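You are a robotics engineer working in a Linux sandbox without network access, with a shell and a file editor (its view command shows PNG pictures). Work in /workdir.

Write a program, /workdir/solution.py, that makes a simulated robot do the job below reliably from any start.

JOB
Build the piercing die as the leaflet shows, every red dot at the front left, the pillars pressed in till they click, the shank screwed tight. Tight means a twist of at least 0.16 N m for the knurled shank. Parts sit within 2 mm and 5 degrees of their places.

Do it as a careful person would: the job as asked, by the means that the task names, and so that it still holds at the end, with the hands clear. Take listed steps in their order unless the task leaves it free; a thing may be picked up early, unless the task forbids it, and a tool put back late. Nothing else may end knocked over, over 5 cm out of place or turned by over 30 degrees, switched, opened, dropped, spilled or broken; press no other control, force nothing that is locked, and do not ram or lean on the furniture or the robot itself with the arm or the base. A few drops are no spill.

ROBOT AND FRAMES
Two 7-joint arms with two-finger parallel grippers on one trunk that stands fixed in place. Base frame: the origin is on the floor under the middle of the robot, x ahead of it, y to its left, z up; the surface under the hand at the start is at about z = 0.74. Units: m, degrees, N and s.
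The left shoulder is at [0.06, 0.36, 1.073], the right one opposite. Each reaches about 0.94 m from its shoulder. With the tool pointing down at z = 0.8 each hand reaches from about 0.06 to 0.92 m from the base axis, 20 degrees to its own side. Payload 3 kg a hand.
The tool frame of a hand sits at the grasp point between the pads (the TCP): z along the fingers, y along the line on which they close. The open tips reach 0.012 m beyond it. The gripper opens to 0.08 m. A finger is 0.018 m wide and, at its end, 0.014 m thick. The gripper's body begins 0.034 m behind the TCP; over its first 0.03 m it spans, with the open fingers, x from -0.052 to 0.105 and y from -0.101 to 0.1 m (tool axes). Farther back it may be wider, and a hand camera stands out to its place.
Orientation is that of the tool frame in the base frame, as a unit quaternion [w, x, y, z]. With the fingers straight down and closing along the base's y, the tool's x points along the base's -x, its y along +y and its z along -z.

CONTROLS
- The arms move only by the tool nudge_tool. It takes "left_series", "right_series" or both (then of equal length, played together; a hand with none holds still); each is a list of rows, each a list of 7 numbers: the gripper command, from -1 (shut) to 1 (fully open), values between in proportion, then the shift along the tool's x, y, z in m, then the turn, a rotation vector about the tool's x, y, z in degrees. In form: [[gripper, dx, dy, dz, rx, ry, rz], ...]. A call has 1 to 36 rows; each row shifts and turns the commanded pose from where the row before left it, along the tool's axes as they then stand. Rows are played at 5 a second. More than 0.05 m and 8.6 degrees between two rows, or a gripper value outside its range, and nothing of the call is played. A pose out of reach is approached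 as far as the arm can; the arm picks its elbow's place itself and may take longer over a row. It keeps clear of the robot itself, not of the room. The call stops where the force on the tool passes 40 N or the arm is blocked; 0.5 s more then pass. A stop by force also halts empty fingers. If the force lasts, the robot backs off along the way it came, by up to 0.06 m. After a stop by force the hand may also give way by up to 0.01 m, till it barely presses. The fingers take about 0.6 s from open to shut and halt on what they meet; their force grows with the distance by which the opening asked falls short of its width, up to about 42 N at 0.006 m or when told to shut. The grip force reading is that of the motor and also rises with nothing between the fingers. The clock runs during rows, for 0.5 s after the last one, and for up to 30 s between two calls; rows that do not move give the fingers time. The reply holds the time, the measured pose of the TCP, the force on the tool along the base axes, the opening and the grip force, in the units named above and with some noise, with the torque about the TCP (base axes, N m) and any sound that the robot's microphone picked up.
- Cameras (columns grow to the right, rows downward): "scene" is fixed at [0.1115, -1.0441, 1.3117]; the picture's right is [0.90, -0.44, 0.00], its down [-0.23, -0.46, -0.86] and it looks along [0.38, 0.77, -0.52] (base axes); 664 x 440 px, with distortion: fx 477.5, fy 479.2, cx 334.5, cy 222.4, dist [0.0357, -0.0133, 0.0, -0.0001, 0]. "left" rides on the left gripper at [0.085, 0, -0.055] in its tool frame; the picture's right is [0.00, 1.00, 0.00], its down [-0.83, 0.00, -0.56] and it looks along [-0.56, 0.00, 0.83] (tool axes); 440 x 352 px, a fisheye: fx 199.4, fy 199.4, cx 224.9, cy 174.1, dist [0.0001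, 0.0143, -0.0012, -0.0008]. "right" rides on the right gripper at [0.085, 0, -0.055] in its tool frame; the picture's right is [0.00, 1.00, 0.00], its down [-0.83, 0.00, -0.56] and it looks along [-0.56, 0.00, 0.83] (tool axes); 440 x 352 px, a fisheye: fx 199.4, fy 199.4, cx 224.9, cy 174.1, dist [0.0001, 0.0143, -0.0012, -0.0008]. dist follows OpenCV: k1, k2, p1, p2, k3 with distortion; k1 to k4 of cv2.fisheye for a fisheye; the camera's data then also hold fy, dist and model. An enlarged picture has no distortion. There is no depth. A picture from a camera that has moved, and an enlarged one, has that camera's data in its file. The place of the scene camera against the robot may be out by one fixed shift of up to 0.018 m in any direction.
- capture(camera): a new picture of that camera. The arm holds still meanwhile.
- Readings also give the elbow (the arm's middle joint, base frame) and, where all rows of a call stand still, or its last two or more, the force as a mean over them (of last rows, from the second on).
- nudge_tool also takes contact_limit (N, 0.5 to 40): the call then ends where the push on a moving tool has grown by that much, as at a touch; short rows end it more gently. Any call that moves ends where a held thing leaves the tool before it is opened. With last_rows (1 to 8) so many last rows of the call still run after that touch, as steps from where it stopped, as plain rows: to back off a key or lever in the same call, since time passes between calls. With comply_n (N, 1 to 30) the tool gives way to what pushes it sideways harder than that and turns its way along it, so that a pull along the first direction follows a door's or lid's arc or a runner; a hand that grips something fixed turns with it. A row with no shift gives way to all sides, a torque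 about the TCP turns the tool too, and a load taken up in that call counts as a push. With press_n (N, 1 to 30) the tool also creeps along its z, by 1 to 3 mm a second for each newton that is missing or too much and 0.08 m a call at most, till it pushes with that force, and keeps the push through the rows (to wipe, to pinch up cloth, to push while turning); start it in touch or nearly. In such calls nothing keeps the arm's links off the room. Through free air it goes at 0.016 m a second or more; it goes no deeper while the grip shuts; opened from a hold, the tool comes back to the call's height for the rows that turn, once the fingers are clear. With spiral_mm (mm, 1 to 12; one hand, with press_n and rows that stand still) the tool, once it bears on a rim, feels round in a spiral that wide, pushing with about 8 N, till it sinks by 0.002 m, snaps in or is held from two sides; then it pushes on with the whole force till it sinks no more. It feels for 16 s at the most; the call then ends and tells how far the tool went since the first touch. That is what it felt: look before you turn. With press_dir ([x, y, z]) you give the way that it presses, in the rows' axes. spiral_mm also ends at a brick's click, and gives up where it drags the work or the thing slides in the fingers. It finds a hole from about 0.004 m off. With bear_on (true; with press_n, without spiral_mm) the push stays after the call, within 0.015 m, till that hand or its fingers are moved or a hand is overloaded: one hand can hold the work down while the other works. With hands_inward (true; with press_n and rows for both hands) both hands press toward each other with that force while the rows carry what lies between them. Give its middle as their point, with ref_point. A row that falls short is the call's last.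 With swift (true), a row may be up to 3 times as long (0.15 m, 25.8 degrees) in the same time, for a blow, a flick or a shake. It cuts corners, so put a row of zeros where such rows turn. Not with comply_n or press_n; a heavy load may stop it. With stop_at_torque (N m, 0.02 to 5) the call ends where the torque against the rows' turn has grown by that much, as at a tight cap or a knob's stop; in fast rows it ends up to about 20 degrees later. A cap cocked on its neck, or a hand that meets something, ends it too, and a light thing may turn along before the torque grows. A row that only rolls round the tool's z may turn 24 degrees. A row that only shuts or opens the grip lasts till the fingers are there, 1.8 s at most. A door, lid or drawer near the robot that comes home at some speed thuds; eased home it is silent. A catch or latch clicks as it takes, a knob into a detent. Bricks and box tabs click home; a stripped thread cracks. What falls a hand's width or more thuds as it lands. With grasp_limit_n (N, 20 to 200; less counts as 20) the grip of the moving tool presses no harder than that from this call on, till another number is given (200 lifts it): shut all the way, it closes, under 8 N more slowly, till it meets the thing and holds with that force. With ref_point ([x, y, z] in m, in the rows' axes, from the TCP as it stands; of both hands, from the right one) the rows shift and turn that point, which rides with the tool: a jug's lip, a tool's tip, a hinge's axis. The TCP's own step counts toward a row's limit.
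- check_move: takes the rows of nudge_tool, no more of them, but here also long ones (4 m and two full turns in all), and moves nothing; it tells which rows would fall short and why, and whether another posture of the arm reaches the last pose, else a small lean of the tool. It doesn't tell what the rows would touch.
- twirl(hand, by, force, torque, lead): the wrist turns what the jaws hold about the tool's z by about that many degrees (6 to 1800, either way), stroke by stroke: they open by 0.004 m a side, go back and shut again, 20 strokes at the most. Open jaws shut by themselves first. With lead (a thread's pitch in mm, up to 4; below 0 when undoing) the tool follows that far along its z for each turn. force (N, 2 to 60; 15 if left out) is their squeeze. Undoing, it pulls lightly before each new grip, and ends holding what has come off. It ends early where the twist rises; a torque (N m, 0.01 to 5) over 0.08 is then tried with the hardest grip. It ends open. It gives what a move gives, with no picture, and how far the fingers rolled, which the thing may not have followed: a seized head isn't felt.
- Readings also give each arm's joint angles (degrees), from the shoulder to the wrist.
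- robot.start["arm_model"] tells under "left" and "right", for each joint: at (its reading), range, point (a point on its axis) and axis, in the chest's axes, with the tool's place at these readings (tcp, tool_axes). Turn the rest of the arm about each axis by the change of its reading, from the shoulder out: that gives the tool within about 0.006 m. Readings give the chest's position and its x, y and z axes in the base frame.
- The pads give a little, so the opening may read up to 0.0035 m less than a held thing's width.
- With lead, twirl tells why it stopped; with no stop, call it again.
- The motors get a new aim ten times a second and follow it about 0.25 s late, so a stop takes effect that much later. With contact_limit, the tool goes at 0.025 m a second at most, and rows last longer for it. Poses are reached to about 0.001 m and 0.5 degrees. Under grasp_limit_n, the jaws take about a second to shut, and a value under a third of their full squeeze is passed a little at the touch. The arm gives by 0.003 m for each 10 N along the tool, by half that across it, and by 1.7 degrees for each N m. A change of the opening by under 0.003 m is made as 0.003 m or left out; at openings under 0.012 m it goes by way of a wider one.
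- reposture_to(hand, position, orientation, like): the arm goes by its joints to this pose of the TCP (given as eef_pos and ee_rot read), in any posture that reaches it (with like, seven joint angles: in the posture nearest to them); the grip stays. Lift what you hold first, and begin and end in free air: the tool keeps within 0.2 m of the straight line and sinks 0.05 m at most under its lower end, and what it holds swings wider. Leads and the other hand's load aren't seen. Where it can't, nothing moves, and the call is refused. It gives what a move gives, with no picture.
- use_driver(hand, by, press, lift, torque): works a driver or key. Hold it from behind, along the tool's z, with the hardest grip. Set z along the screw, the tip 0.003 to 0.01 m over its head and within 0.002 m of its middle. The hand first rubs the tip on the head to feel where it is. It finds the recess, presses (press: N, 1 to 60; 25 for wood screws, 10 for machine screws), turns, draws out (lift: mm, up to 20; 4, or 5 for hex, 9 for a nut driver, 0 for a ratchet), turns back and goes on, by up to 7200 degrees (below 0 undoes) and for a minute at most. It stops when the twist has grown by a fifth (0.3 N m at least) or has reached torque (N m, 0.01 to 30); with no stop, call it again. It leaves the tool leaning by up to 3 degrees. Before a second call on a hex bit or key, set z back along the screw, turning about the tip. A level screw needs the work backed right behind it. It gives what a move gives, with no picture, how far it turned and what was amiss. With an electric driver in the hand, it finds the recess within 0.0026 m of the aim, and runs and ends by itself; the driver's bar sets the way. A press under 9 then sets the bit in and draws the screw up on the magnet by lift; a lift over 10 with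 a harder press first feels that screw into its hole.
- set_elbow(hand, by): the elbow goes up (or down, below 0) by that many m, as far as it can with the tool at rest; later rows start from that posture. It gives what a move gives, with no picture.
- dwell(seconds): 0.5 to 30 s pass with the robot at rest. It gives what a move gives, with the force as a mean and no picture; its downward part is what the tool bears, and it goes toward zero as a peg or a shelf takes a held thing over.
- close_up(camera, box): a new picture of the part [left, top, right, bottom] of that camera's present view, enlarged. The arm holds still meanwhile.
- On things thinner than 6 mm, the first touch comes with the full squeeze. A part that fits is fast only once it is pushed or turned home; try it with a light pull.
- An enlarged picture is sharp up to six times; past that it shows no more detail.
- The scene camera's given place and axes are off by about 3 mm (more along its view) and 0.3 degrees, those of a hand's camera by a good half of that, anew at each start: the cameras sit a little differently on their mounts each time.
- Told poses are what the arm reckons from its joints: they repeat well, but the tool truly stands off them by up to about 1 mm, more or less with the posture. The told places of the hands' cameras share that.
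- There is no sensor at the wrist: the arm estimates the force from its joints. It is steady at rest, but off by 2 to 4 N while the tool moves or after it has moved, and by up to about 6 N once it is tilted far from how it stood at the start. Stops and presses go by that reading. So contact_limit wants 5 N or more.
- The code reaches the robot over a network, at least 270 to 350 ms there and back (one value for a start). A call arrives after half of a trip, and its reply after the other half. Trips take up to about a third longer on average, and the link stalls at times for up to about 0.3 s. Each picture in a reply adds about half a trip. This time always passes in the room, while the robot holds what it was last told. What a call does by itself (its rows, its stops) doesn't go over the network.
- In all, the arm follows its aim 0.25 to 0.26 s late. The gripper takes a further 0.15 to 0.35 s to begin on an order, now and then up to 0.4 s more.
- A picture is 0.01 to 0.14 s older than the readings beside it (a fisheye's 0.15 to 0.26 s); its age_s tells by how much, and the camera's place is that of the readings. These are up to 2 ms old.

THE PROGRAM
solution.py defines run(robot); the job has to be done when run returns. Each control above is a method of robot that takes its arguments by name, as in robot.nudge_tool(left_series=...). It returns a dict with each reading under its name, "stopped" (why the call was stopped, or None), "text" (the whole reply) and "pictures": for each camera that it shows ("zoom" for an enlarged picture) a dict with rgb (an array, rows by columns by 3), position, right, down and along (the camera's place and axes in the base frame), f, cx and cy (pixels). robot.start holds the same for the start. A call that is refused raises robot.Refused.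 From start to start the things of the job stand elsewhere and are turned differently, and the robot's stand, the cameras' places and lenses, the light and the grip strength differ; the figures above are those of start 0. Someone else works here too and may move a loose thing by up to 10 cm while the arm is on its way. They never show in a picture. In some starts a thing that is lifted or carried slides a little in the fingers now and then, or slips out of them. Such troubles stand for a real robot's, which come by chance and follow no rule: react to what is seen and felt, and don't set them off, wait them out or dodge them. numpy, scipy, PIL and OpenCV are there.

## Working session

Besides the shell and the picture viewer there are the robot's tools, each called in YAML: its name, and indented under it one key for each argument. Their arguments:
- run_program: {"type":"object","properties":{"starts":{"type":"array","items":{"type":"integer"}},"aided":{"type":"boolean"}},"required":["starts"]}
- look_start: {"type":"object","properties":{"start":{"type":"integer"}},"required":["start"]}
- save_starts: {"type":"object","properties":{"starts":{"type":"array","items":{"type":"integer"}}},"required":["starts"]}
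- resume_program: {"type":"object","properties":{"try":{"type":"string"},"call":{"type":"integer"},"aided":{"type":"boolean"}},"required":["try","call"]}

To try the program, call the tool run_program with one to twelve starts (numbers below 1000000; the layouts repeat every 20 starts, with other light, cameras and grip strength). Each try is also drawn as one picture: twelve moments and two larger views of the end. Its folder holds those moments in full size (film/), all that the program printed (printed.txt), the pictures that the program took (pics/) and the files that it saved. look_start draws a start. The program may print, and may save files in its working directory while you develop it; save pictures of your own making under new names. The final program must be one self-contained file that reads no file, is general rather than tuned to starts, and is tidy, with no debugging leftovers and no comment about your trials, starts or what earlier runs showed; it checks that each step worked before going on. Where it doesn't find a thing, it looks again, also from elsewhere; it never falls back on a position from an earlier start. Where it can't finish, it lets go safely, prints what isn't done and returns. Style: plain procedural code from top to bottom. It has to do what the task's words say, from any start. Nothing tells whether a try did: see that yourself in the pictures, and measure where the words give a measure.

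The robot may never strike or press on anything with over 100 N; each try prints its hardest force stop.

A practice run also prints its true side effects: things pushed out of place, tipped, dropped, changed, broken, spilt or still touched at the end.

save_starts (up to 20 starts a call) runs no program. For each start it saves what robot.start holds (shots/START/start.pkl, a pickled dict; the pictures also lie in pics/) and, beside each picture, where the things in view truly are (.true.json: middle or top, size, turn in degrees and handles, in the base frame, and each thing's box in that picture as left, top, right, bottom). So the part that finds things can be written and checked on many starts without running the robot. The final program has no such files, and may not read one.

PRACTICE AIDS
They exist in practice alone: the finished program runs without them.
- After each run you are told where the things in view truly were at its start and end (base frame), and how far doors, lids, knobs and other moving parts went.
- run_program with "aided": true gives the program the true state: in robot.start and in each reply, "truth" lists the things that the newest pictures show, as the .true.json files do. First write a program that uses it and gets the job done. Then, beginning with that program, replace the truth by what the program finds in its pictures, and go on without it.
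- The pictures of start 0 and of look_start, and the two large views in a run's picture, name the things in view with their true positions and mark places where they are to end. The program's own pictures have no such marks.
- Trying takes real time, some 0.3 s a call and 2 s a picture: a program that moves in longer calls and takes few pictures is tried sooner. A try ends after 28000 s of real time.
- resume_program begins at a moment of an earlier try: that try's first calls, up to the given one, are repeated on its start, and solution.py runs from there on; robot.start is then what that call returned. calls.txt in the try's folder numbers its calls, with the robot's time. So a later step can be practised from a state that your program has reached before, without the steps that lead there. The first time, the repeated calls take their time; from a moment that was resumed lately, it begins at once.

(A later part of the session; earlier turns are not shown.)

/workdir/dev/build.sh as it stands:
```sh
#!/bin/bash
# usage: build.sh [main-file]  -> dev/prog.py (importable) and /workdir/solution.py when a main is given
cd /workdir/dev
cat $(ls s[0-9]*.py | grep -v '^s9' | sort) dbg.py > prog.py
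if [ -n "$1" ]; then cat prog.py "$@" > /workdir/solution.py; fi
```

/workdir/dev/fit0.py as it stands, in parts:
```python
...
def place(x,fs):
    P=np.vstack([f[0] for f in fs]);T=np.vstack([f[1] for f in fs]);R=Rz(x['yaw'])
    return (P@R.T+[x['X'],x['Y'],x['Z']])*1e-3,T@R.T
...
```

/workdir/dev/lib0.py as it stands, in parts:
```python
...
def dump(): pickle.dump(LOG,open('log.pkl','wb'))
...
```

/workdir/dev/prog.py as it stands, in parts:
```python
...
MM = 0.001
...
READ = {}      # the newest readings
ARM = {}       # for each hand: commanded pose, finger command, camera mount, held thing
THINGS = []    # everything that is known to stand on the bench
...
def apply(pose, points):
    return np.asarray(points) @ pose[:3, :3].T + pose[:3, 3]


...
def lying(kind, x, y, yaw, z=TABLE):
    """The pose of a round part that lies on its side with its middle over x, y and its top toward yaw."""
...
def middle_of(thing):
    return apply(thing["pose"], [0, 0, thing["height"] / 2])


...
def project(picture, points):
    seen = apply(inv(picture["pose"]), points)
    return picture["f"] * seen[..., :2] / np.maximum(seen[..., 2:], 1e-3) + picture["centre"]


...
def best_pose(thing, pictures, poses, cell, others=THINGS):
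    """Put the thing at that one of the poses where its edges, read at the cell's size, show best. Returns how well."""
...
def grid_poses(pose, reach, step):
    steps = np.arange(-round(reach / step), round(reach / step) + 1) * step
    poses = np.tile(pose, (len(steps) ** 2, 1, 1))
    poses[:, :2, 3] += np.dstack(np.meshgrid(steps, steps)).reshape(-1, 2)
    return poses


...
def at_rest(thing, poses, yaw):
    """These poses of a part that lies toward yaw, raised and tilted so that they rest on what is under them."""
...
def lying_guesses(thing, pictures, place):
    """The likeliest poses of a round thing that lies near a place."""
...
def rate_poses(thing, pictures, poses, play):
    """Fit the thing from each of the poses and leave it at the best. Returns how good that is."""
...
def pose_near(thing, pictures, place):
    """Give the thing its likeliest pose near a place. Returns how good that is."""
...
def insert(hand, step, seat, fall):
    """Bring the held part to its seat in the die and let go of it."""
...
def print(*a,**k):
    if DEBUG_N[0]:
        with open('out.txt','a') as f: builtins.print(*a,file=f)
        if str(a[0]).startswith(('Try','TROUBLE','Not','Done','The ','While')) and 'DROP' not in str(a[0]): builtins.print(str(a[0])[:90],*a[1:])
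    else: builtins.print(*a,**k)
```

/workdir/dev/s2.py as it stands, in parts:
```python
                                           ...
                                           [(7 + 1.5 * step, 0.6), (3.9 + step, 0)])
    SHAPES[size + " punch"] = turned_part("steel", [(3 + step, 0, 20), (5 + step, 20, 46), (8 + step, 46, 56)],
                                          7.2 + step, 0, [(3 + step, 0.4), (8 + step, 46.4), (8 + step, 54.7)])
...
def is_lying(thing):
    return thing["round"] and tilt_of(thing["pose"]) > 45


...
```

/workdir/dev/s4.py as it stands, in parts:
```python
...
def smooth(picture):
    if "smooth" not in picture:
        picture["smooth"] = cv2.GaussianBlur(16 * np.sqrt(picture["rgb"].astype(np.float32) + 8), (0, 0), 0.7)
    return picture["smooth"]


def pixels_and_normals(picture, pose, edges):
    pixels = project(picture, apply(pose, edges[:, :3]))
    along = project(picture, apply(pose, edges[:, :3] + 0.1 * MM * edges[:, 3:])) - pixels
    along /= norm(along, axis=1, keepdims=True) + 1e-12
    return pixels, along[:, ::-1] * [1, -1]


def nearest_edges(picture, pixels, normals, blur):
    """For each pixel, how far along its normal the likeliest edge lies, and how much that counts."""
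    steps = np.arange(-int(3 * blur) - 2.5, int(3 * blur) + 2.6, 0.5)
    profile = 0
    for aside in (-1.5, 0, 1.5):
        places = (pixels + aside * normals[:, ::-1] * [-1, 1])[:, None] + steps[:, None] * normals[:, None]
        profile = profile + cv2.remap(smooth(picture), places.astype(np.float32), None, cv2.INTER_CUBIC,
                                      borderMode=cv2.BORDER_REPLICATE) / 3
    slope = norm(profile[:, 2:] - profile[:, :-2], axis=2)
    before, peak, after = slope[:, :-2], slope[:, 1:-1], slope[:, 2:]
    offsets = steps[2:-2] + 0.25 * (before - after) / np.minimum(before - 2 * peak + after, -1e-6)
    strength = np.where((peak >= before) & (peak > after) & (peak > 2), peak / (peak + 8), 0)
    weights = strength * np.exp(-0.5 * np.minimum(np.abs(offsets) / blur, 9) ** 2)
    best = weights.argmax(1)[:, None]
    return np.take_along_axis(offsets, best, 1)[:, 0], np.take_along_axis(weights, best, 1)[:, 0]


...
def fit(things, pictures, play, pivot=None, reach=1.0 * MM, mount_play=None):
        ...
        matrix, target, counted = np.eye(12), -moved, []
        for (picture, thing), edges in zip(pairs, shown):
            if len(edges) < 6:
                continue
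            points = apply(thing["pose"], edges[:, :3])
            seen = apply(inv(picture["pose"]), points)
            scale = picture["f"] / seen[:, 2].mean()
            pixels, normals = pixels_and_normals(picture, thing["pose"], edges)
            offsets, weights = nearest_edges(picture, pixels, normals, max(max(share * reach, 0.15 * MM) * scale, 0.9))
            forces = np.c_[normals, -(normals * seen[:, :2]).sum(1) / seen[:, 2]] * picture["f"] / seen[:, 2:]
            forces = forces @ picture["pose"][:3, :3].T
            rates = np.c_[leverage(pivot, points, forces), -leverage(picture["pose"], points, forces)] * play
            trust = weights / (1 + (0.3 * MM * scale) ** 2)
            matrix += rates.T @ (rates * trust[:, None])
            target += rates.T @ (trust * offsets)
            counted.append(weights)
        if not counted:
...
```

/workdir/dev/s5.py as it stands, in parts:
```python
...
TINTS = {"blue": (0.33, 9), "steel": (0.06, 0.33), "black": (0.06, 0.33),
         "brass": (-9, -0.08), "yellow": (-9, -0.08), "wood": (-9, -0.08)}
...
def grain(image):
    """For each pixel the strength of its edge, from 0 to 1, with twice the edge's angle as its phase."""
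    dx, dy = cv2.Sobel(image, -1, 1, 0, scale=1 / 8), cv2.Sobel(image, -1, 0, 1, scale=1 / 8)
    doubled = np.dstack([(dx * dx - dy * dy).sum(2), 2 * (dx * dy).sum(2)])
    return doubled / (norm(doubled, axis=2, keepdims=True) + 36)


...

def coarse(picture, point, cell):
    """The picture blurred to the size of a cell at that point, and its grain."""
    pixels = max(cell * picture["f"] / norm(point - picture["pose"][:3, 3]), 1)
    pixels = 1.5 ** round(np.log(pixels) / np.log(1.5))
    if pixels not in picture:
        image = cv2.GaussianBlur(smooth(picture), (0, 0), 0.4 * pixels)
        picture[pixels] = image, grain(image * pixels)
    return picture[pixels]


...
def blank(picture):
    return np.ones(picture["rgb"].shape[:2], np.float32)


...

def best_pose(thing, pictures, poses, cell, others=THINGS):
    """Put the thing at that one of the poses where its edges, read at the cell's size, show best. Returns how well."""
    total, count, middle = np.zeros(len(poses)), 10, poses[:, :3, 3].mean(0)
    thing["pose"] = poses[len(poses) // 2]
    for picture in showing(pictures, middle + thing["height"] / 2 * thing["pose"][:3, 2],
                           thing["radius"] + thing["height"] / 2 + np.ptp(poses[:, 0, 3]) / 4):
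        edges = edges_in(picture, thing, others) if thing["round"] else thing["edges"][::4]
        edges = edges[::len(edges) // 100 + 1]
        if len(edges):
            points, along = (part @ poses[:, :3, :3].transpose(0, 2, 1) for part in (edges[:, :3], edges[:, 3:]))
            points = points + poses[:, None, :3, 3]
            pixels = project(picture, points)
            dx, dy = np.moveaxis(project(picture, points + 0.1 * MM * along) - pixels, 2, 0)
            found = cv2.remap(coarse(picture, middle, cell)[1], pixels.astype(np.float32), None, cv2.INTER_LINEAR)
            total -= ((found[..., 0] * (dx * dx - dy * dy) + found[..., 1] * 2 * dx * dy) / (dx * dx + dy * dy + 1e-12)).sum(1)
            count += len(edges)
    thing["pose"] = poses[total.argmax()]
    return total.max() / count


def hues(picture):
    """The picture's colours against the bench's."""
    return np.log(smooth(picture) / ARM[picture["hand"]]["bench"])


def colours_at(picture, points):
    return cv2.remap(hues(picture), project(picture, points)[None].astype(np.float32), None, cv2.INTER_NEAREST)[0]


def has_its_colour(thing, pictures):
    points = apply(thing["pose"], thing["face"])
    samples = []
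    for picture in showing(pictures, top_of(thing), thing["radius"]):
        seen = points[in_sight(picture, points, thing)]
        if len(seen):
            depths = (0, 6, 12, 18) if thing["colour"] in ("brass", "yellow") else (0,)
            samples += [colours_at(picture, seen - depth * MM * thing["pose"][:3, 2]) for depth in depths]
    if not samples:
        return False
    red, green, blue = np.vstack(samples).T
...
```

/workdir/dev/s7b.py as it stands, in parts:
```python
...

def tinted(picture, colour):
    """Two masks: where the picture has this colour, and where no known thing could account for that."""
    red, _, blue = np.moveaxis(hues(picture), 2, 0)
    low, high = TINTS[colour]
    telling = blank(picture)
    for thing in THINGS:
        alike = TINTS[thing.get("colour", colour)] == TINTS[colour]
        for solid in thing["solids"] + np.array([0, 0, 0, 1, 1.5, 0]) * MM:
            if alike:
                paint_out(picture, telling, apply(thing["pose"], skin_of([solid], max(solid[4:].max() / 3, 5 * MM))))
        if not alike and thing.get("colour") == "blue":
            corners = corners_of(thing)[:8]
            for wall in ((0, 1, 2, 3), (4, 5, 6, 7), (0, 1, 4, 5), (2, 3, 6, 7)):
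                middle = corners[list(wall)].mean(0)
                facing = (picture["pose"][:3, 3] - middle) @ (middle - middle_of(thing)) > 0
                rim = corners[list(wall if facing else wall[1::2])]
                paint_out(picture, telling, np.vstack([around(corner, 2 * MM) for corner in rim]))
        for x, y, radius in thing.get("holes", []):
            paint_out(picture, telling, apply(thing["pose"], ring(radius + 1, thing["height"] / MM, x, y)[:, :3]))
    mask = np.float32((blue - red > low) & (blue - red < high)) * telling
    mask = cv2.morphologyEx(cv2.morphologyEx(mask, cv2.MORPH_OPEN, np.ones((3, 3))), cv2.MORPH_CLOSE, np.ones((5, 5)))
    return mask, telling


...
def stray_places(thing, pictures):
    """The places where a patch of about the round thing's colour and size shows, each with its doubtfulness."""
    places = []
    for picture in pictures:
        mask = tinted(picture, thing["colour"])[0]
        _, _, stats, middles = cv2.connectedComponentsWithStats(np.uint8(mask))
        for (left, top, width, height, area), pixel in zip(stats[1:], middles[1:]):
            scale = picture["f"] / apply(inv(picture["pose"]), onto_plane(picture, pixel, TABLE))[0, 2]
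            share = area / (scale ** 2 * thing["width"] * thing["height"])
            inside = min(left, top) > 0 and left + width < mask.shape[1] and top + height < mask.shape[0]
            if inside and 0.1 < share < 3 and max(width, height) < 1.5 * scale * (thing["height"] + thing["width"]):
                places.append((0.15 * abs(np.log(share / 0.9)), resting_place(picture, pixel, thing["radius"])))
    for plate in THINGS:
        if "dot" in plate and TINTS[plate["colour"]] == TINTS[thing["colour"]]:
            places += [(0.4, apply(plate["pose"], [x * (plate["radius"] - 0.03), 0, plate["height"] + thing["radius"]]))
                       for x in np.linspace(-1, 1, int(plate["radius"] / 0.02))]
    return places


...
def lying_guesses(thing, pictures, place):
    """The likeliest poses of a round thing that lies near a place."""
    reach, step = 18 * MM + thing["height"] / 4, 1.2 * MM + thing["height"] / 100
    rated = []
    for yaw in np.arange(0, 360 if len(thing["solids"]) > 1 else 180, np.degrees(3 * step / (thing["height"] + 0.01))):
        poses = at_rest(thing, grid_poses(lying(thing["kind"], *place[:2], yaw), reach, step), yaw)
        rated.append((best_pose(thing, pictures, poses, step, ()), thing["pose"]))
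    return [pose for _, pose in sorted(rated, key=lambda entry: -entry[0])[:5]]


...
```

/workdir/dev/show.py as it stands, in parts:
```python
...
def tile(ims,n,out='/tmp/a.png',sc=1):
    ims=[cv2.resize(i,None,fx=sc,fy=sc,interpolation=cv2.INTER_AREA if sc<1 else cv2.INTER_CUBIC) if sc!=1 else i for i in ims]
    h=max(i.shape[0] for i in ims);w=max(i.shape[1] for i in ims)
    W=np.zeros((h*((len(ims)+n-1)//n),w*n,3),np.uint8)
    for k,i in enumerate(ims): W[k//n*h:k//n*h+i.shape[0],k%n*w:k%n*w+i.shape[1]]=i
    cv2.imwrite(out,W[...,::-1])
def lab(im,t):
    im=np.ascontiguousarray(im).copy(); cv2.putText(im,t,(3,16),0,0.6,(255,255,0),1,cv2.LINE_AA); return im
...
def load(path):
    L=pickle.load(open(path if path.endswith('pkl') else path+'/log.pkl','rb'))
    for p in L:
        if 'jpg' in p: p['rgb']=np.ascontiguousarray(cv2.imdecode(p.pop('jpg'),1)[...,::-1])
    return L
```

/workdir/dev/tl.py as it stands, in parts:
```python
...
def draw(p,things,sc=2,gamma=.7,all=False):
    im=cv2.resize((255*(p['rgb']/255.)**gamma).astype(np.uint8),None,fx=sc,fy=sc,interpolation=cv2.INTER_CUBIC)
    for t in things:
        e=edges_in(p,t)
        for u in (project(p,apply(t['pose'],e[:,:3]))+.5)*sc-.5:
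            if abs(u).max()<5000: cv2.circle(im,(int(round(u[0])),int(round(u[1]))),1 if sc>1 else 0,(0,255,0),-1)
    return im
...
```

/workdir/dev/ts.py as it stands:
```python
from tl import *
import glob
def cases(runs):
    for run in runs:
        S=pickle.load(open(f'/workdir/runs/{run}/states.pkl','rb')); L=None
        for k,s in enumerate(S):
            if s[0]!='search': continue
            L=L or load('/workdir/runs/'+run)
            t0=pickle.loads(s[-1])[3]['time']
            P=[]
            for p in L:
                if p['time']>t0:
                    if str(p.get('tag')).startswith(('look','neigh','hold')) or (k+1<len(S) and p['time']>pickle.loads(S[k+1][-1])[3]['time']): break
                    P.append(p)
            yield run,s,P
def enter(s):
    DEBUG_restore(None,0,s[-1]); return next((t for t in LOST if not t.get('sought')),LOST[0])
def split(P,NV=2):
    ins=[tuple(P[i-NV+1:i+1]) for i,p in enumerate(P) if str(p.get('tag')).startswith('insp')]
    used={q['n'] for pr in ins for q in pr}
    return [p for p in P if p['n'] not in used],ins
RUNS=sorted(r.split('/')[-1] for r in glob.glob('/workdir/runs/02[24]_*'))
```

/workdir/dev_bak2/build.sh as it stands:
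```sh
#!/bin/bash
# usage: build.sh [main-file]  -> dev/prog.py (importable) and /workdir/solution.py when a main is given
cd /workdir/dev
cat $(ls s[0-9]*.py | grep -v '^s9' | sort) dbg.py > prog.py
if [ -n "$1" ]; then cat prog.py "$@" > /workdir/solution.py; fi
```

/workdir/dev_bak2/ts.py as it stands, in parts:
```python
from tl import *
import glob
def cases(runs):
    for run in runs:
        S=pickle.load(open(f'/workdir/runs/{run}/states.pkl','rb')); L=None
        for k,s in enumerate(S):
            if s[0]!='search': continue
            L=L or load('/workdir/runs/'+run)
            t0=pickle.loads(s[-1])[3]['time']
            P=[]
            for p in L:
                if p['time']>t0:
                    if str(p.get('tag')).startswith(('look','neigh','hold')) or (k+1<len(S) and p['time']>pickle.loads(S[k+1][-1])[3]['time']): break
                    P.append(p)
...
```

View /tmp/a.png

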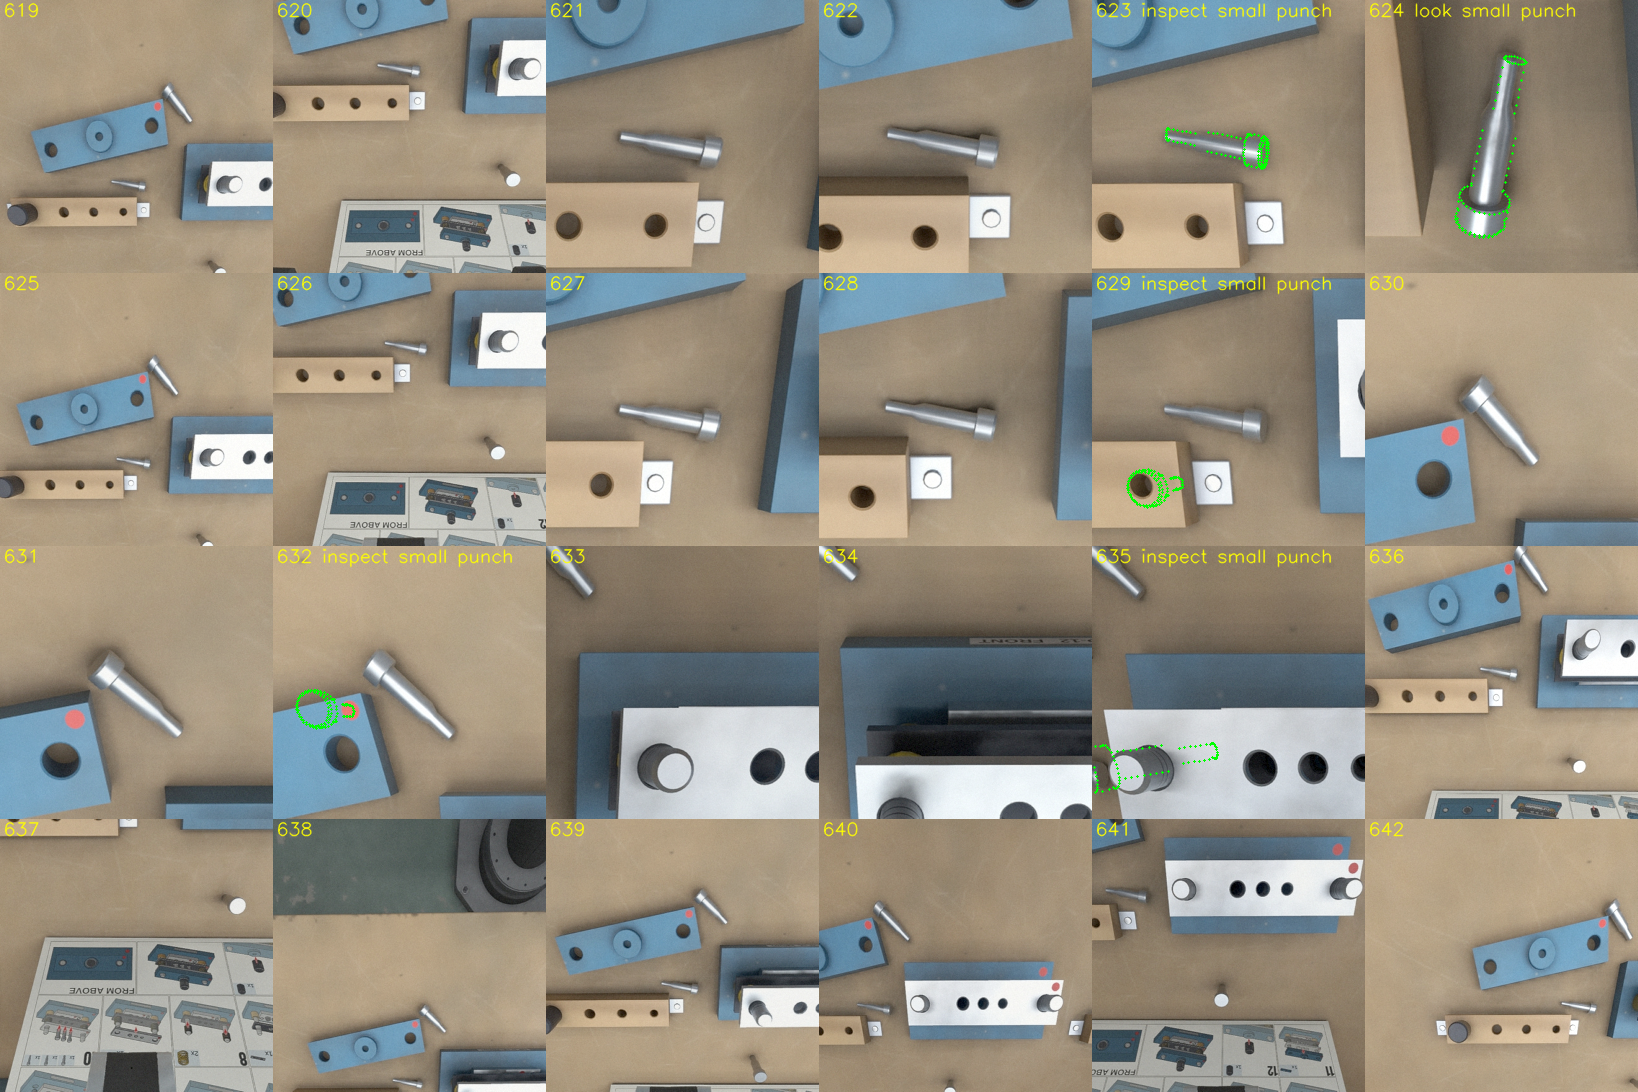

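```bash
cd /workdir/dev; cat > /tmp/c.py <<'E'
import sys; sys.path.insert(0,'/workdir/dev')
from ts import *
import time
C=list(cases(['026_start210']))
for i,(run,s,P) in enumerate(C):
    t=enter(s); print(i,t['kind'],round(READ['time']),len(P))
run,s,P=[c for c in C if 2960<pickle.loads(c[1][-1])[3]['time']<2980][0]
t=enter(s); sw,ins=split(P,3)
print([(x['kind'],x['state'],(x['pose'][:3,3]*1000).round()) for x in THINGS if x['state']!='fitted'])
pics=list(ins[0]); place=pics[-1]['place']
for p in lying_guesses(t,pics,place):
    t['pose']=p; print((middle_of(t)*1000).round(),p[:3,2].round(2))
print(pose_near(t,pics,place))
E
python3 /tmp/c.py
```

```text
0 dowel 201 19
1 small button 504 34
2 large button 764 25
3 pillar 978 66
4 collar 1424 5
5 collar 1610 54
6 stripper plate 1858 5
7 spring 2068 45
8 punch plate 2354 5
9 medium punch 2386 131
10 small punch 2922 5
11 small punch 2970 25
12 medium punch 3068 131
13 small punch 3617 5
14 medium punch 3706 5
[('lower shoe', 'fixed', array([ 623., -240.,  740.])), ('leaflet', 'fixed', array([ 819., -326.,  740.])), ('upper shoe', 'loose', array([ 561., -477.,  740.])), ('shank', 'loose', array([ 664., -598.,  758.])), ('rack', 'fixed', array([ 664., -524.,  740.])), ('rack', 'fixed', array([664.,  45., 740.])), ('large punch', 'loose', array([ 762., -283.,  740.])), ('medium punch', 'loose', array([ 580., -370.,  729.]))]
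[ 605. -402.  746.] [0.99 0.   0.11]
[ 605. -403.  746.] [ 0.99 -0.04  0.11]
[ 605. -405.  746.] [ 0.99 -0.12  0.11]
[ 657. -396.  748.] [-0.99  0.1   0.01]
[ 605. -409.  746.] [ 0.97 -0.2   0.11]
   guess 0.18 0.17 [ 604.3 -401.4  749. ] [ 1.   -0.02  0.05]
   guess 0.19 0.17 [ 604.5 -402.4  748.5] [ 1.   -0.09 -0.01]
   guess 0.2 0.18 [ 603.9 -405.1  746.7] [ 0.99 -0.09  0.12]
   guess 0.18 0.25 [ 658.3 -396.9  742.6] [-0.99  0.13  0.07]
   guess 0.2 0.17 [ 603.8 -408.5  745.5] [ 0.97 -0.24  0.03]
   guess 0.21 0.18 [ 603.9 -405.1  746.7] [ 0.99 -0.07  0.12]
   guess 0.19 0.18 [ 604.1 -405.   748.1] [ 0.99 -0.09  0.13]
   guess 0.15 0.1 [ 601.5 -405.3  747.3] [-1.    0.07 -0.03]
   guess 0.14 0.34 [ 663.1 -426.3  796.2] [0.04 0.02 1.  ]
0.14457953519283412
```

```bash
cd /workdir/dev; cat > /tmp/c.py <<'E'
import sys; sys.path.insert(0,'/workdir/dev')
from ts import *
import time
C=list(cases(['026_start210']))
run,s,P=C[11]
t=enter(s); sw,ins=split(P,3)
print(t['kind'],t['pose'],t['solids']*1000, t['height'], t['radius'])
pics=list(ins[0]); place=pics[-1]['place']; thing=t
reach, step = 18 * MM + thing["height"] / 4, 1.2 * MM + thing["height"] / 100
for yaw in np.arange(60,110,4.6):
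    g=grid_poses(lying(thing["kind"], *place[:2], yaw), reach, step)
    a=best_pose(thing, pics, at_rest(thing,g,yaw), step, ()); m=middle_of(t)
    b=best_pose(thing, pics, g, step, ())
    print(round(yaw),round(a,3),(m*1000).round(),round(b,3),(middle_of(t)*1000).round())
t['pose']=lying(t['kind'],.6275,-.405,80)
print(rate_poses(t,pics,[t['pose']],[2,2,2,3,3,3]))
tile([draw(p,[t],2)[200:700,150:800] for p in pics],3)
E
python3 /tmp/c.py
```

```text
small punch [[ 0.0187 -0.9809  0.1936  0.6219]
 [ 0.1049  0.1945  0.9753 -0.4347]
 [-0.9943  0.002   0.1066  0.7431]
 [ 0.      0.      0.      1.    ]] [[ 0.  0.  0. 20.  3.  0.]
 [ 0.  0. 20. 46.  5.  0.]
 [ 0.  0. 46. 56.  8.  0.]] 0.056 0.008
60 0.146 [ 629. -396.  746.] 0.146 [ 629. -396.  746.]
65 0.175 [ 626. -405.  746.] 0.175 [ 626. -405.  746.]
69 0.198 [ 628. -407.  746.] 0.198 [ 628. -407.  746.]
74 0.263 [ 628. -407.  746.] 0.263 [ 628. -407.  746.]
78 0.282 [ 631. -409.  746.] 0.282 [ 631. -409.  746.]
83 0.288 [ 628. -407.  746.] 0.302 [ 663. -375.  746.]
88 0.262 [ 663. -379.  749.] 0.304 [ 661. -375.  746.]
92 0.278 [ 661. -379.  749.] 0.299 [ 659. -375.  746.]
97 0.271 [ 661. -379.  749.] 0.293 [ 663. -375.  746.]
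101 0.27 [ 663. -377.  748.] 0.269 [ 663. -375.  746.]
106 0.237 [ 663. -377.  748.] 0.241 [ 663. -377.  746.]
   guess 0.29 0.56 [ 627.7 -407.5  745.9] [0.17 0.98 0.12]
0.31273206292534145
```

View /tmp/a.png

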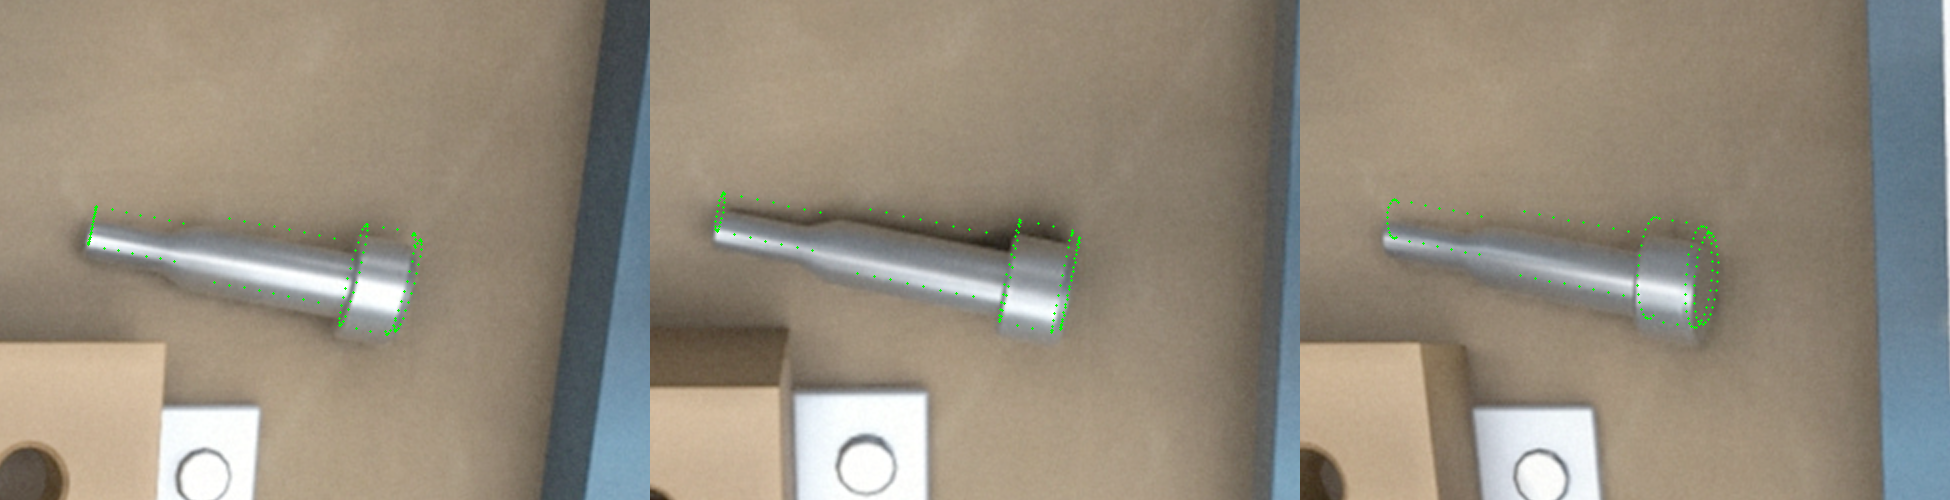

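```bash
cd /workdir/dev; mkdir -p ../dev_bak3; cp *.py ../dev_bak3/; python3 - <<'E'
import re
def sub(f,a,b,n=1):
    s=open(f).read(); assert s.count(a)>=1,(f,a); open(f,'w').write(s.replace(a,b) if n==0 else s.replace(a,b,n))
sub('s2.py','[(3 + step, 0, 20), (5 + step, 20, 46), (8 + step, 46, 56)]','[(3 + step, 0, 16), (5 + step, 16, 46), (8 + step, 46, 56)]')
sub('s4.py','''def pixels_and_normals(''','''def hues(picture):
    """The picture's colours against the bench's."""
    return np.log(smooth(picture) / ARM[picture["hand"]]["bench"])


def stressed(picture):
    """The picture with its hues stressed, and its shadows and highlights subdued."""
    if "stressed" not in picture:
        light = hues(picture).mean(2, keepdims=True)
        picture["stressed"] = cv2.GaussianBlur(K1 * (hues(picture) - light), (0, 0), K3) + K2 * light
    return picture["stressed"]


K1, K2, K3, K4 = 500, 50, 0.8, 0.5
def filter_for(thing):
    return stressed if is_lying(thing) and thing["state"] != "held" else smooth


def pixels_and_normals(''')
sub('s4.py','def nearest_edges(picture, pixels','def nearest_edges(image, pixels')
sub('s4.py','cv2.remap(smooth(picture), places.astype(np.float32), None, cv2.INTER_CUBIC,\n                                      borderMode','cv2.remap(image, places.astype(np.float32), None, cv2.INTER_CUBIC,\n                                      borderMode')
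sub('s4.py','offsets, weights = nearest_edges(picture, pixels, normals, max(max(share * reach, 0.15 * MM) * scale, 0.9))','''blur = max(max(share * reach, 0.15 * MM) * scale, 0.9)
            offsets, weights = nearest_edges(filter_for(thing)(picture), pixels, normals, blur)''')
sub('s5.py','''def hues(picture):
    """The picture's colours against the bench's."""
    return np.log(smooth(picture) / ARM[picture["hand"]]["bench"])


''','')
sub('s5.py','''def coarse(picture, point, cell):''','''def coarse(picture, point, cell, filtered=smooth):''')
sub('s5.py','''    if pixels not in picture:
        image = cv2.GaussianBlur(smooth(picture), (0, 0), 0.4 * pixels)
        picture[pixels] = image, grain(image * pixels)
    return picture[pixels]''','''    if (filtered, pixels) not in picture:
        image = cv2.GaussianBlur(filtered(picture), (0, 0), 0.4 * pixels)
        picture[filtered, pixels] = image, grain(image * pixels)
    return picture[filtered, pixels]''')
sub('s5.py','''            found = cv2.remap(coarse(picture, middle, cell)[1], pixels.astype(np.float32), None, cv2.INTER_LINEAR)
''','''            found = cv2.remap(coarse(picture, middle, cell, filter_for(thing))[1], pixels.astype(np.float32), None,
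                              cv2.INTER_LINEAR)
''')
sub('s5.py','''            count += len(edges)
''','''            count += len(edges)
            if filter_for(thing) is stressed:
                total += K4 * len(edges) * share_in_colour(thing, picture, poses)
''')
sub('s5.py','''def best_pose(''','''def share_in_colour(thing, picture, poses):
    """For each pose of a lying part, how much of it has its colour in the picture."""
    inside = np.array([(0, side * radius, z) for _, _, low, high, radius, _ in thing["solids"]
                       for z in np.arange(low + MM, high, 4 * MM) for side in (-0.7, 0, 0.7)])
    pixels = project(picture, inside @ poses[:, :3, :3].transpose(0, 2, 1) + poses[:, None, :3, 3])
    return cv2.remap(tinted(picture, thing)[0], pixels.astype(np.float32), None, cv2.INTER_LINEAR).mean(1)


def best_pose(''')
sub('s7b.py','''def tinted(picture, colour):
    """Two masks: where the picture has this colour, and where no known thing could account for that."""
    red, _, blue = np.moveaxis(hues(picture), 2, 0)
    low, high = TINTS[colour]
    telling = blank(picture)
    for thing in THINGS:
''','''def tinted(picture, own):
    """Two masks: where the picture has the thing's colour, and where no other known thing could account for that."""
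    colour = own["colour"]
    if colour in picture:
        return picture[colour]
    red, _, blue = np.moveaxis(hues(picture), 2, 0)
    low, high = TINTS[colour]
    telling = blank(picture)
    for thing in (thing for thing in THINGS if thing is not own):
''')
sub('s7b.py','''    return mask, telling
''','''    picture[colour] = mask, telling
    return mask, telling
''')
sub('s7b.py','tinted(picture, thing["colour"])','tinted(picture, thing)',0)
sub('s7b.py','''        poses = at_rest(thing, grid_poses(lying(thing["kind"], *place[:2], yaw), reach, step), yaw)
''','''        level = grid_poses(lying(thing["kind"], *place[:2], yaw), reach, step)
        rested = at_rest(thing, level, yaw)
        poses = np.vstack([level, rested[np.abs(rested - level).max((1, 2)) > MM]])
''')
E
./build.sh; grep -n "poses\[len(poses) // 2\]" s5.py; cat > /tmp/c.py <<'E'
import sys; sys.path.insert(0,'/workdir/dev')
from ts import *
import time
C=list(cases(['026_start210']))
run,s,P=C[11]
t=enter(s); sw,ins=split(P,3)
pics=list(ins[0]); place=pics[-1]['place']; thing=t
print(pose_near(t,pics,place))
ims=[draw(p,[t],2)[200:700,150:800] for p in pics]
ims+=[cv2.resize(np.clip(128+1.5*stressed(p),0,255).astype(np.uint8),None,fx=2,fy=2)[200:700,150:800] for p in pics]
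tile([cv2.resize(i,None,fx=.7,fy=.7) for i in ims],3)
E
python3 /tmp/c.py
```

```text
123:    thing["pose"] = poses[len(poses) // 2]
   guess 0.27 0.85 [ 630.  -408.1  746.3] [0.16 0.98 0.1 ]
   guess 0.27 0.85 [ 630.  -408.1  746.3] [0.16 0.98 0.1 ]
   guess 0.27 0.85 [ 629.9 -408.1  746.4] [0.16 0.98 0.1 ]
   guess 0.24 0.83 [ 630.5 -408.1  746. ] [0.19 0.98 0.1 ]
   guess 0.2 0.72 [ 630.9 -408.3  746.3] [0.08 0.99 0.08]
   guess 0.27 0.85 [ 630.  -408.1  746.3] [0.16 0.98 0.1 ]
   guess 0.27 0.85 [ 630.  -408.1  746.3] [0.16 0.98 0.1 ]
   guess 0.16 0.6 [ 630.  -407.1  746.7] [-0.14 -0.96 -0.23]
   guess 0.16 0.33 [ 663.7 -427.4  797.2] [0.02 0.05 1.  ]
0.6129090662971955
```

View /tmp/a.png

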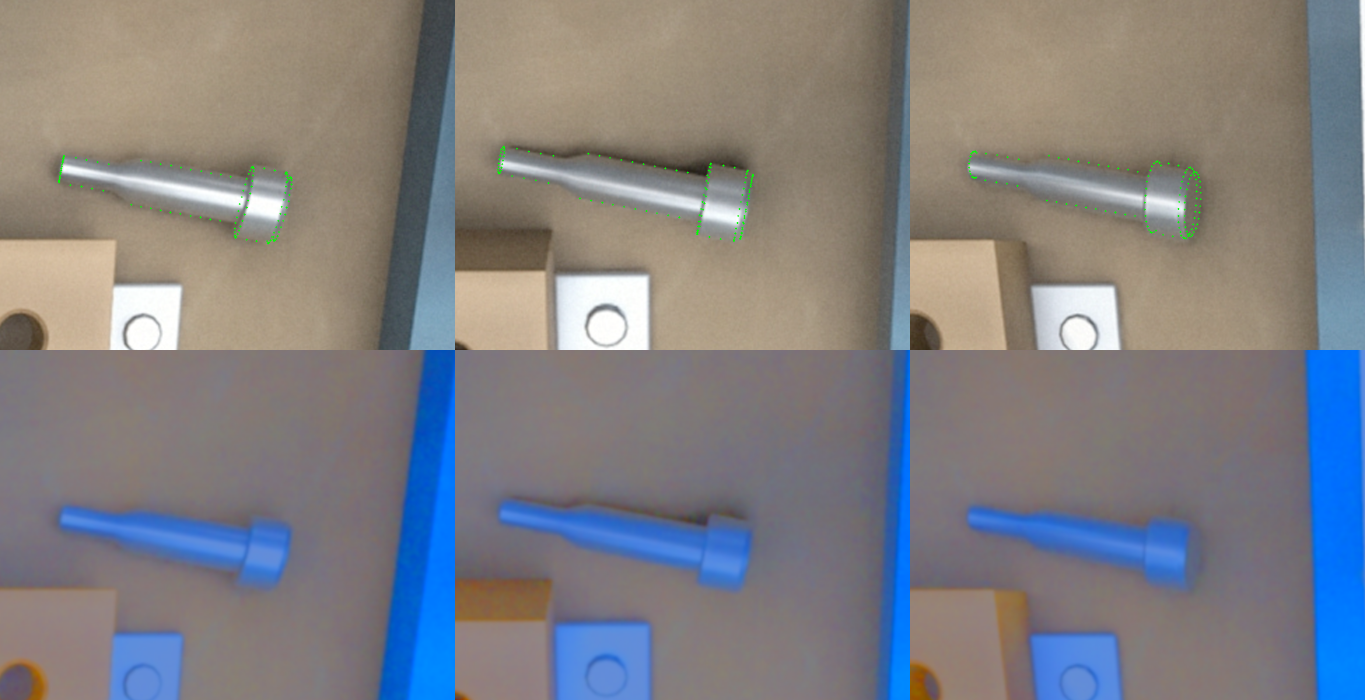

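```bash
cd /workdir/dev; python3 - <<'E'
def sub(f,a,b,n=1):
    s=open(f).read(); assert s.count(a)>=1,(f,a); open(f,'w').write(s.replace(a,b) if n==0 else s.replace(a,b,n))
sub('s7b.py','''        poses = np.vstack([level, rested[np.abs(rested - level).max((1, 2)) > MM]])
        rated.append((best_pose(thing, pictures, poses, step, ()), thing["pose"]))
''','''        for poses in filter(len, (level, rested[np.abs(rested - level).max((1, 2)) > MM])):
            rated.append((best_pose(thing, pictures, poses, step, ()), thing["pose"]))
''')
E
./build.sh
cat > ts3.py <<'E'
# ts3.py OUT RUN... : replay every inspection (at most 7 per search), save results
from ts import *
import time,io,contextlib
res=[]
for run,s,P in cases(sys.argv[2:]):
    t=enter(s); sw,ins=split(P,2 if run<'025' else 3); out=[]
    for pics in ins[:7]:
        b=pics[-1]; pics=list(pics)
        former=[t['stood']] if 'stood' in t and norm(b['place']-apply(t['stood'],[0,0,t['height']/2]))<1e-4 else None
        t0=time.time()
        with contextlib.redirect_stdout(io.StringIO()):
            sc=rate_poses(t,pics,former,[2,2,0,0,0,0]) if former else pose_near(t,pics,b['place'])
        u=project(b,middle_of(t)).astype(int).clip(0,439); r=int((t['height']/2+t['radius']+.008)*b['f']/norm(b['pose'][:3,3]-middle_of(t)))
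        im=np.pad(draw(b,[t],2),((2*r,2*r),(2*r,2*r),(0,0)))[2*u[1]:2*u[1]+4*r,2*u[0]:2*u[0]+4*r]
        out.append((sc,t['pose'].copy(),cv2.resize(im,(130,130),interpolation=cv2.INTER_AREA),time.time()-t0,b['n']))
        for p in pics:
            for k in [k for k in p if k in TINTS or isinstance(k,tuple) or k in('smooth','stressed')]: del p[k]
    res.append((run,t['kind'],out)); pickle.dump(res,open(sys.argv[1],'wb'))
E
cat > ts4.py <<'E'
from tl import *
R=sum((pickle.load(open(f,'rb')) for f in sys.argv[2:]),[]); ims=[]
for i,(run,k,out) in enumerate(R):
    if not out: continue
    o=sorted(out,key=lambda e:-e[0])
    if sys.argv[1]=='best': ims.append(lab(o[0][2].copy(),f"{i} {o[0][0]:.2f}"))
    else:
        ims+=[lab(e[2].copy(),f"{i} {e[0]:.2f}") for e in o[1:] if e[0]>float(sys.argv[1]) and norm(e[1][:3,3]-o[0][1][:3,3])>.01]
print(len(ims),'time',sum(e[3] for r in R for e in r[2])/sum(len(r[2]) for r in R))
tile(ims,14)
E
(timeout 570 python3 ts3.py /tmp/r1.pkl 026_start200 026_start210 026_start212 &  timeout 570 python3 ts3.py /tmp/r2.pkl 026_start214 026_start215 026_start216; wait); python3 ts4.py best /tmp/r1.pkl /tmp/r2.pkl
```

```text
87 time 3.580520224665465
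```

View /tmp/a.png

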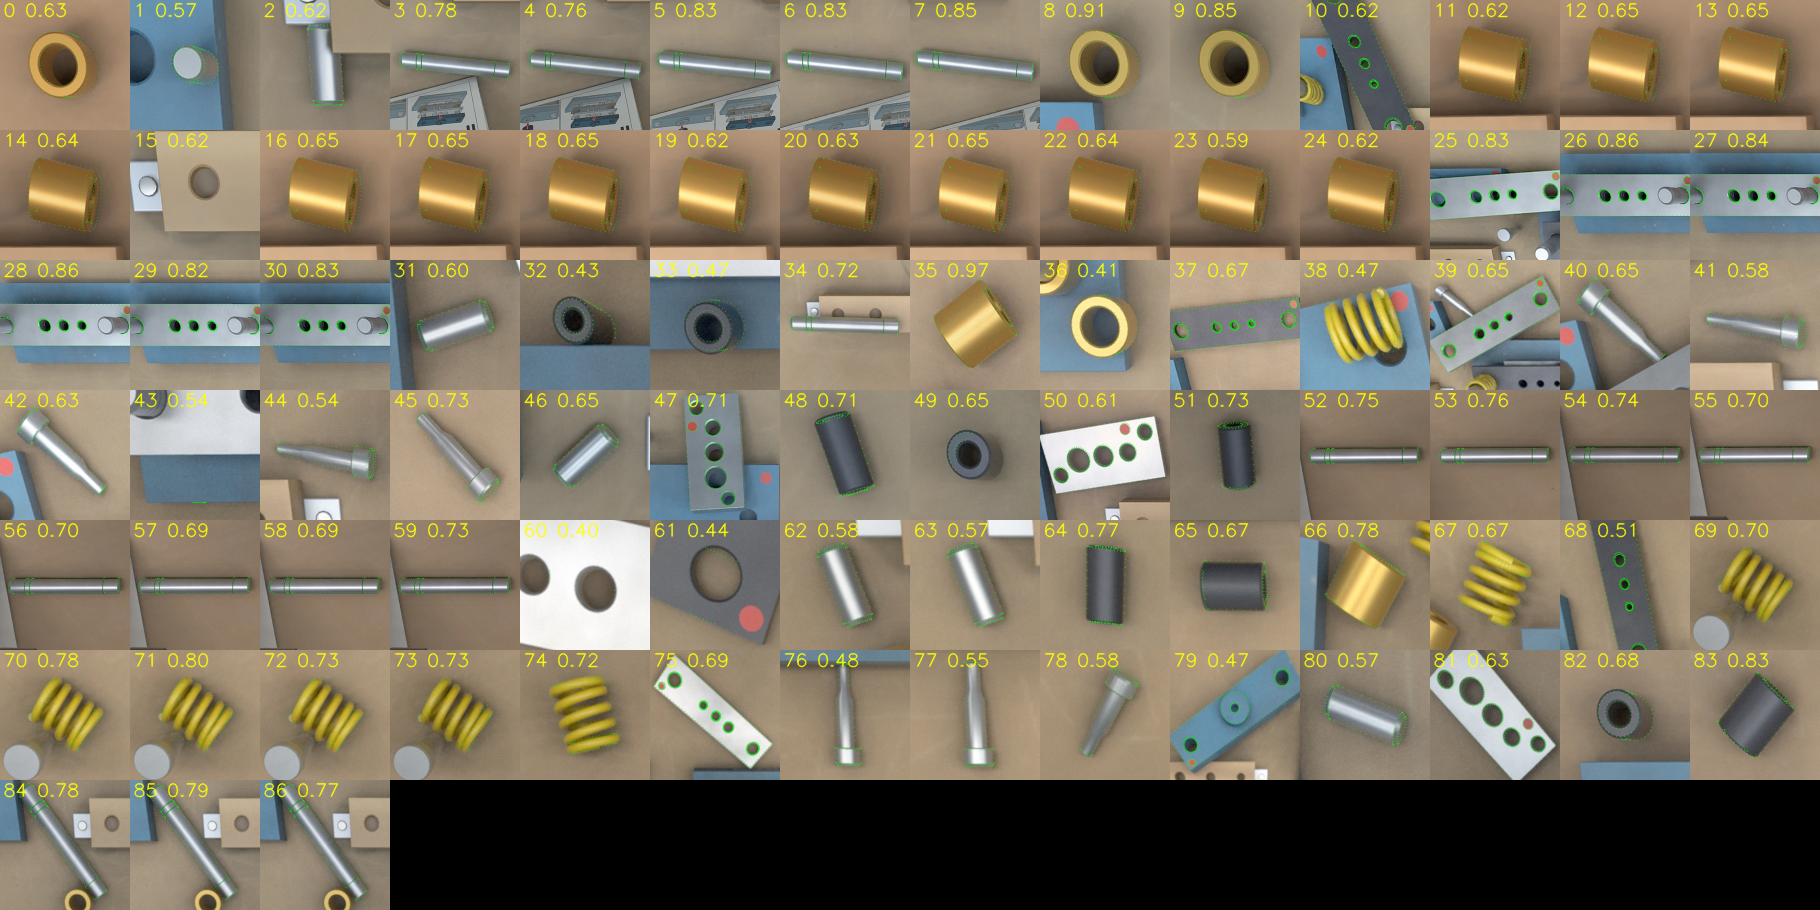

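```bash
cd /workdir/dev; python3 - <<'E'
import pickle,numpy as np
R=pickle.load(open('/tmp/r1.pkl','rb'))+pickle.load(open('/tmp/r2.pkl','rb'))
for i in (15,43,60,61,32,33,36,38,76):
    run,k,out=R[i]; print(i,run,k,[(round(o[0],2),(o[1][:3,3]*1000).round().astype(int).tolist(),round(o[1][2,2],1),o[4]) for o in out])
E
python3 ts4.py 0.3 /tmp/r1.pkl /tmp/r2.pkl
```

```text
15 026_start200 spring [(0.61, [523, 134, 755], np.float64(0.0), 608), (0.6, [523, 134, 755], np.float64(0.0), 619), (0.09, [839, 207, 755], np.float64(0.0), 622), (0.62, [584, -40, 750], np.float64(0.1), 625), (0.14, [833, 183, 755], np.float64(0.0), 628), (0.58, [516, 103, 755], np.float64(0.0), 657), (0.15, [885, 170, 755], np.float64(0.0), 660)]
43 026_start210 medium punch [(0.36, [626, -435, 744], np.float64(0.1), 656), (0.09, [592, -307, 764], np.float64(1.0), 659), (0.35, [625, -435, 744], np.float64(0.1), 670), (0.36, [626, -322, 743], np.float64(0.1), 673), (0.34, [625, -279, 745], np.float64(0.1), 676), (0.54, [682, -321, 750], np.float64(-0.1), 679), (0.36, [681, -229, 750], np.float64(-0.1), 682)]
60 026_start215 medium button [(0.23, [509, 21, 740], np.float64(1.0), 96), (0.2, [511, 23, 740], np.float64(1.0), 107), (0.26, [421, -160, 749], np.float64(-0.1), 110), (0.4, [413, -195, 742], np.float64(0.0), 113), (0.23, [512, 21, 740], np.float64(1.0), 142), (0.23, [422, -161, 746], np.float64(-0.1), 145), (0.38, [412, -194, 743], np.float64(-0.0), 148)]
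61 026_start215 medium button [(0.22, [512, 21, 740], np.float64(1.0), 189), (0.23, [510, 20, 740], np.float64(1.0), 200), (0.13, [490, 101, 744], np.float64(-0.1), 203), (0.18, [395, 113, 741], np.float64(0.2), 206), (0.44, [503, 94, 743], np.float64(-0.0), 209), (0.28, [353, 157, 744], np.float64(-0.0), 212), (0.23, [512, 21, 740], np.float64(1.0), 241)]
32 026_start210 small button [(0.39, [562, -306, 740], np.float64(1.0), 103), (0.43, [563, -307, 740], np.float64(1.0), 114), (0.43, [563, -307, 740], np.float64(1.0), 117), (0.35, [414, -259, 745], np.float64(0.0), 120), (0.23, [625, -223, 787], np.float64(0.0), 123), (0.29, [622, -183, 787], np.float64(0.0), 126), (0.39, [437, -330, 744], np.float64(-0.0), 129)]
33 026_start210 large button [(0.41, [670, -252, 764], np.float64(1.0), 161), (0.47, [670, -252, 764], np.float64(1.0), 172), (0.36, [670, -252, 764], np.float64(1.0), 175), (0.22, [622, -266, 763], np.float64(1.0), 178), (0.24, [612, -210, 790], np.float64(0.0), 181)]
36 026_start210 collar [(0.36, [655, -137, 764], np.float64(1.0), 313), (0.4, [655, -137, 764], np.float64(1.0), 316), (0.36, [655, -136, 764], np.float64(1.0), 327), (0.39, [654, -136, 764], np.float64(1.0), 330), (0.41, [655, -137, 764], np.float64(1.0), 359), (0.39, [655, -136, 764], np.float64(1.0), 362)]
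38 026_start210 spring [(0.45, [542, -427, 777], np.float64(0.0), 406), (0.46, [541, -426, 777], np.float64(0.0), 417), (0.47, [533, -395, 777], np.float64(0.0), 446)]
76 026_start215 small punch [(0.48, [630, -205, 747], np.float64(0.0), 609)]
37 time 3.580520224665465
```

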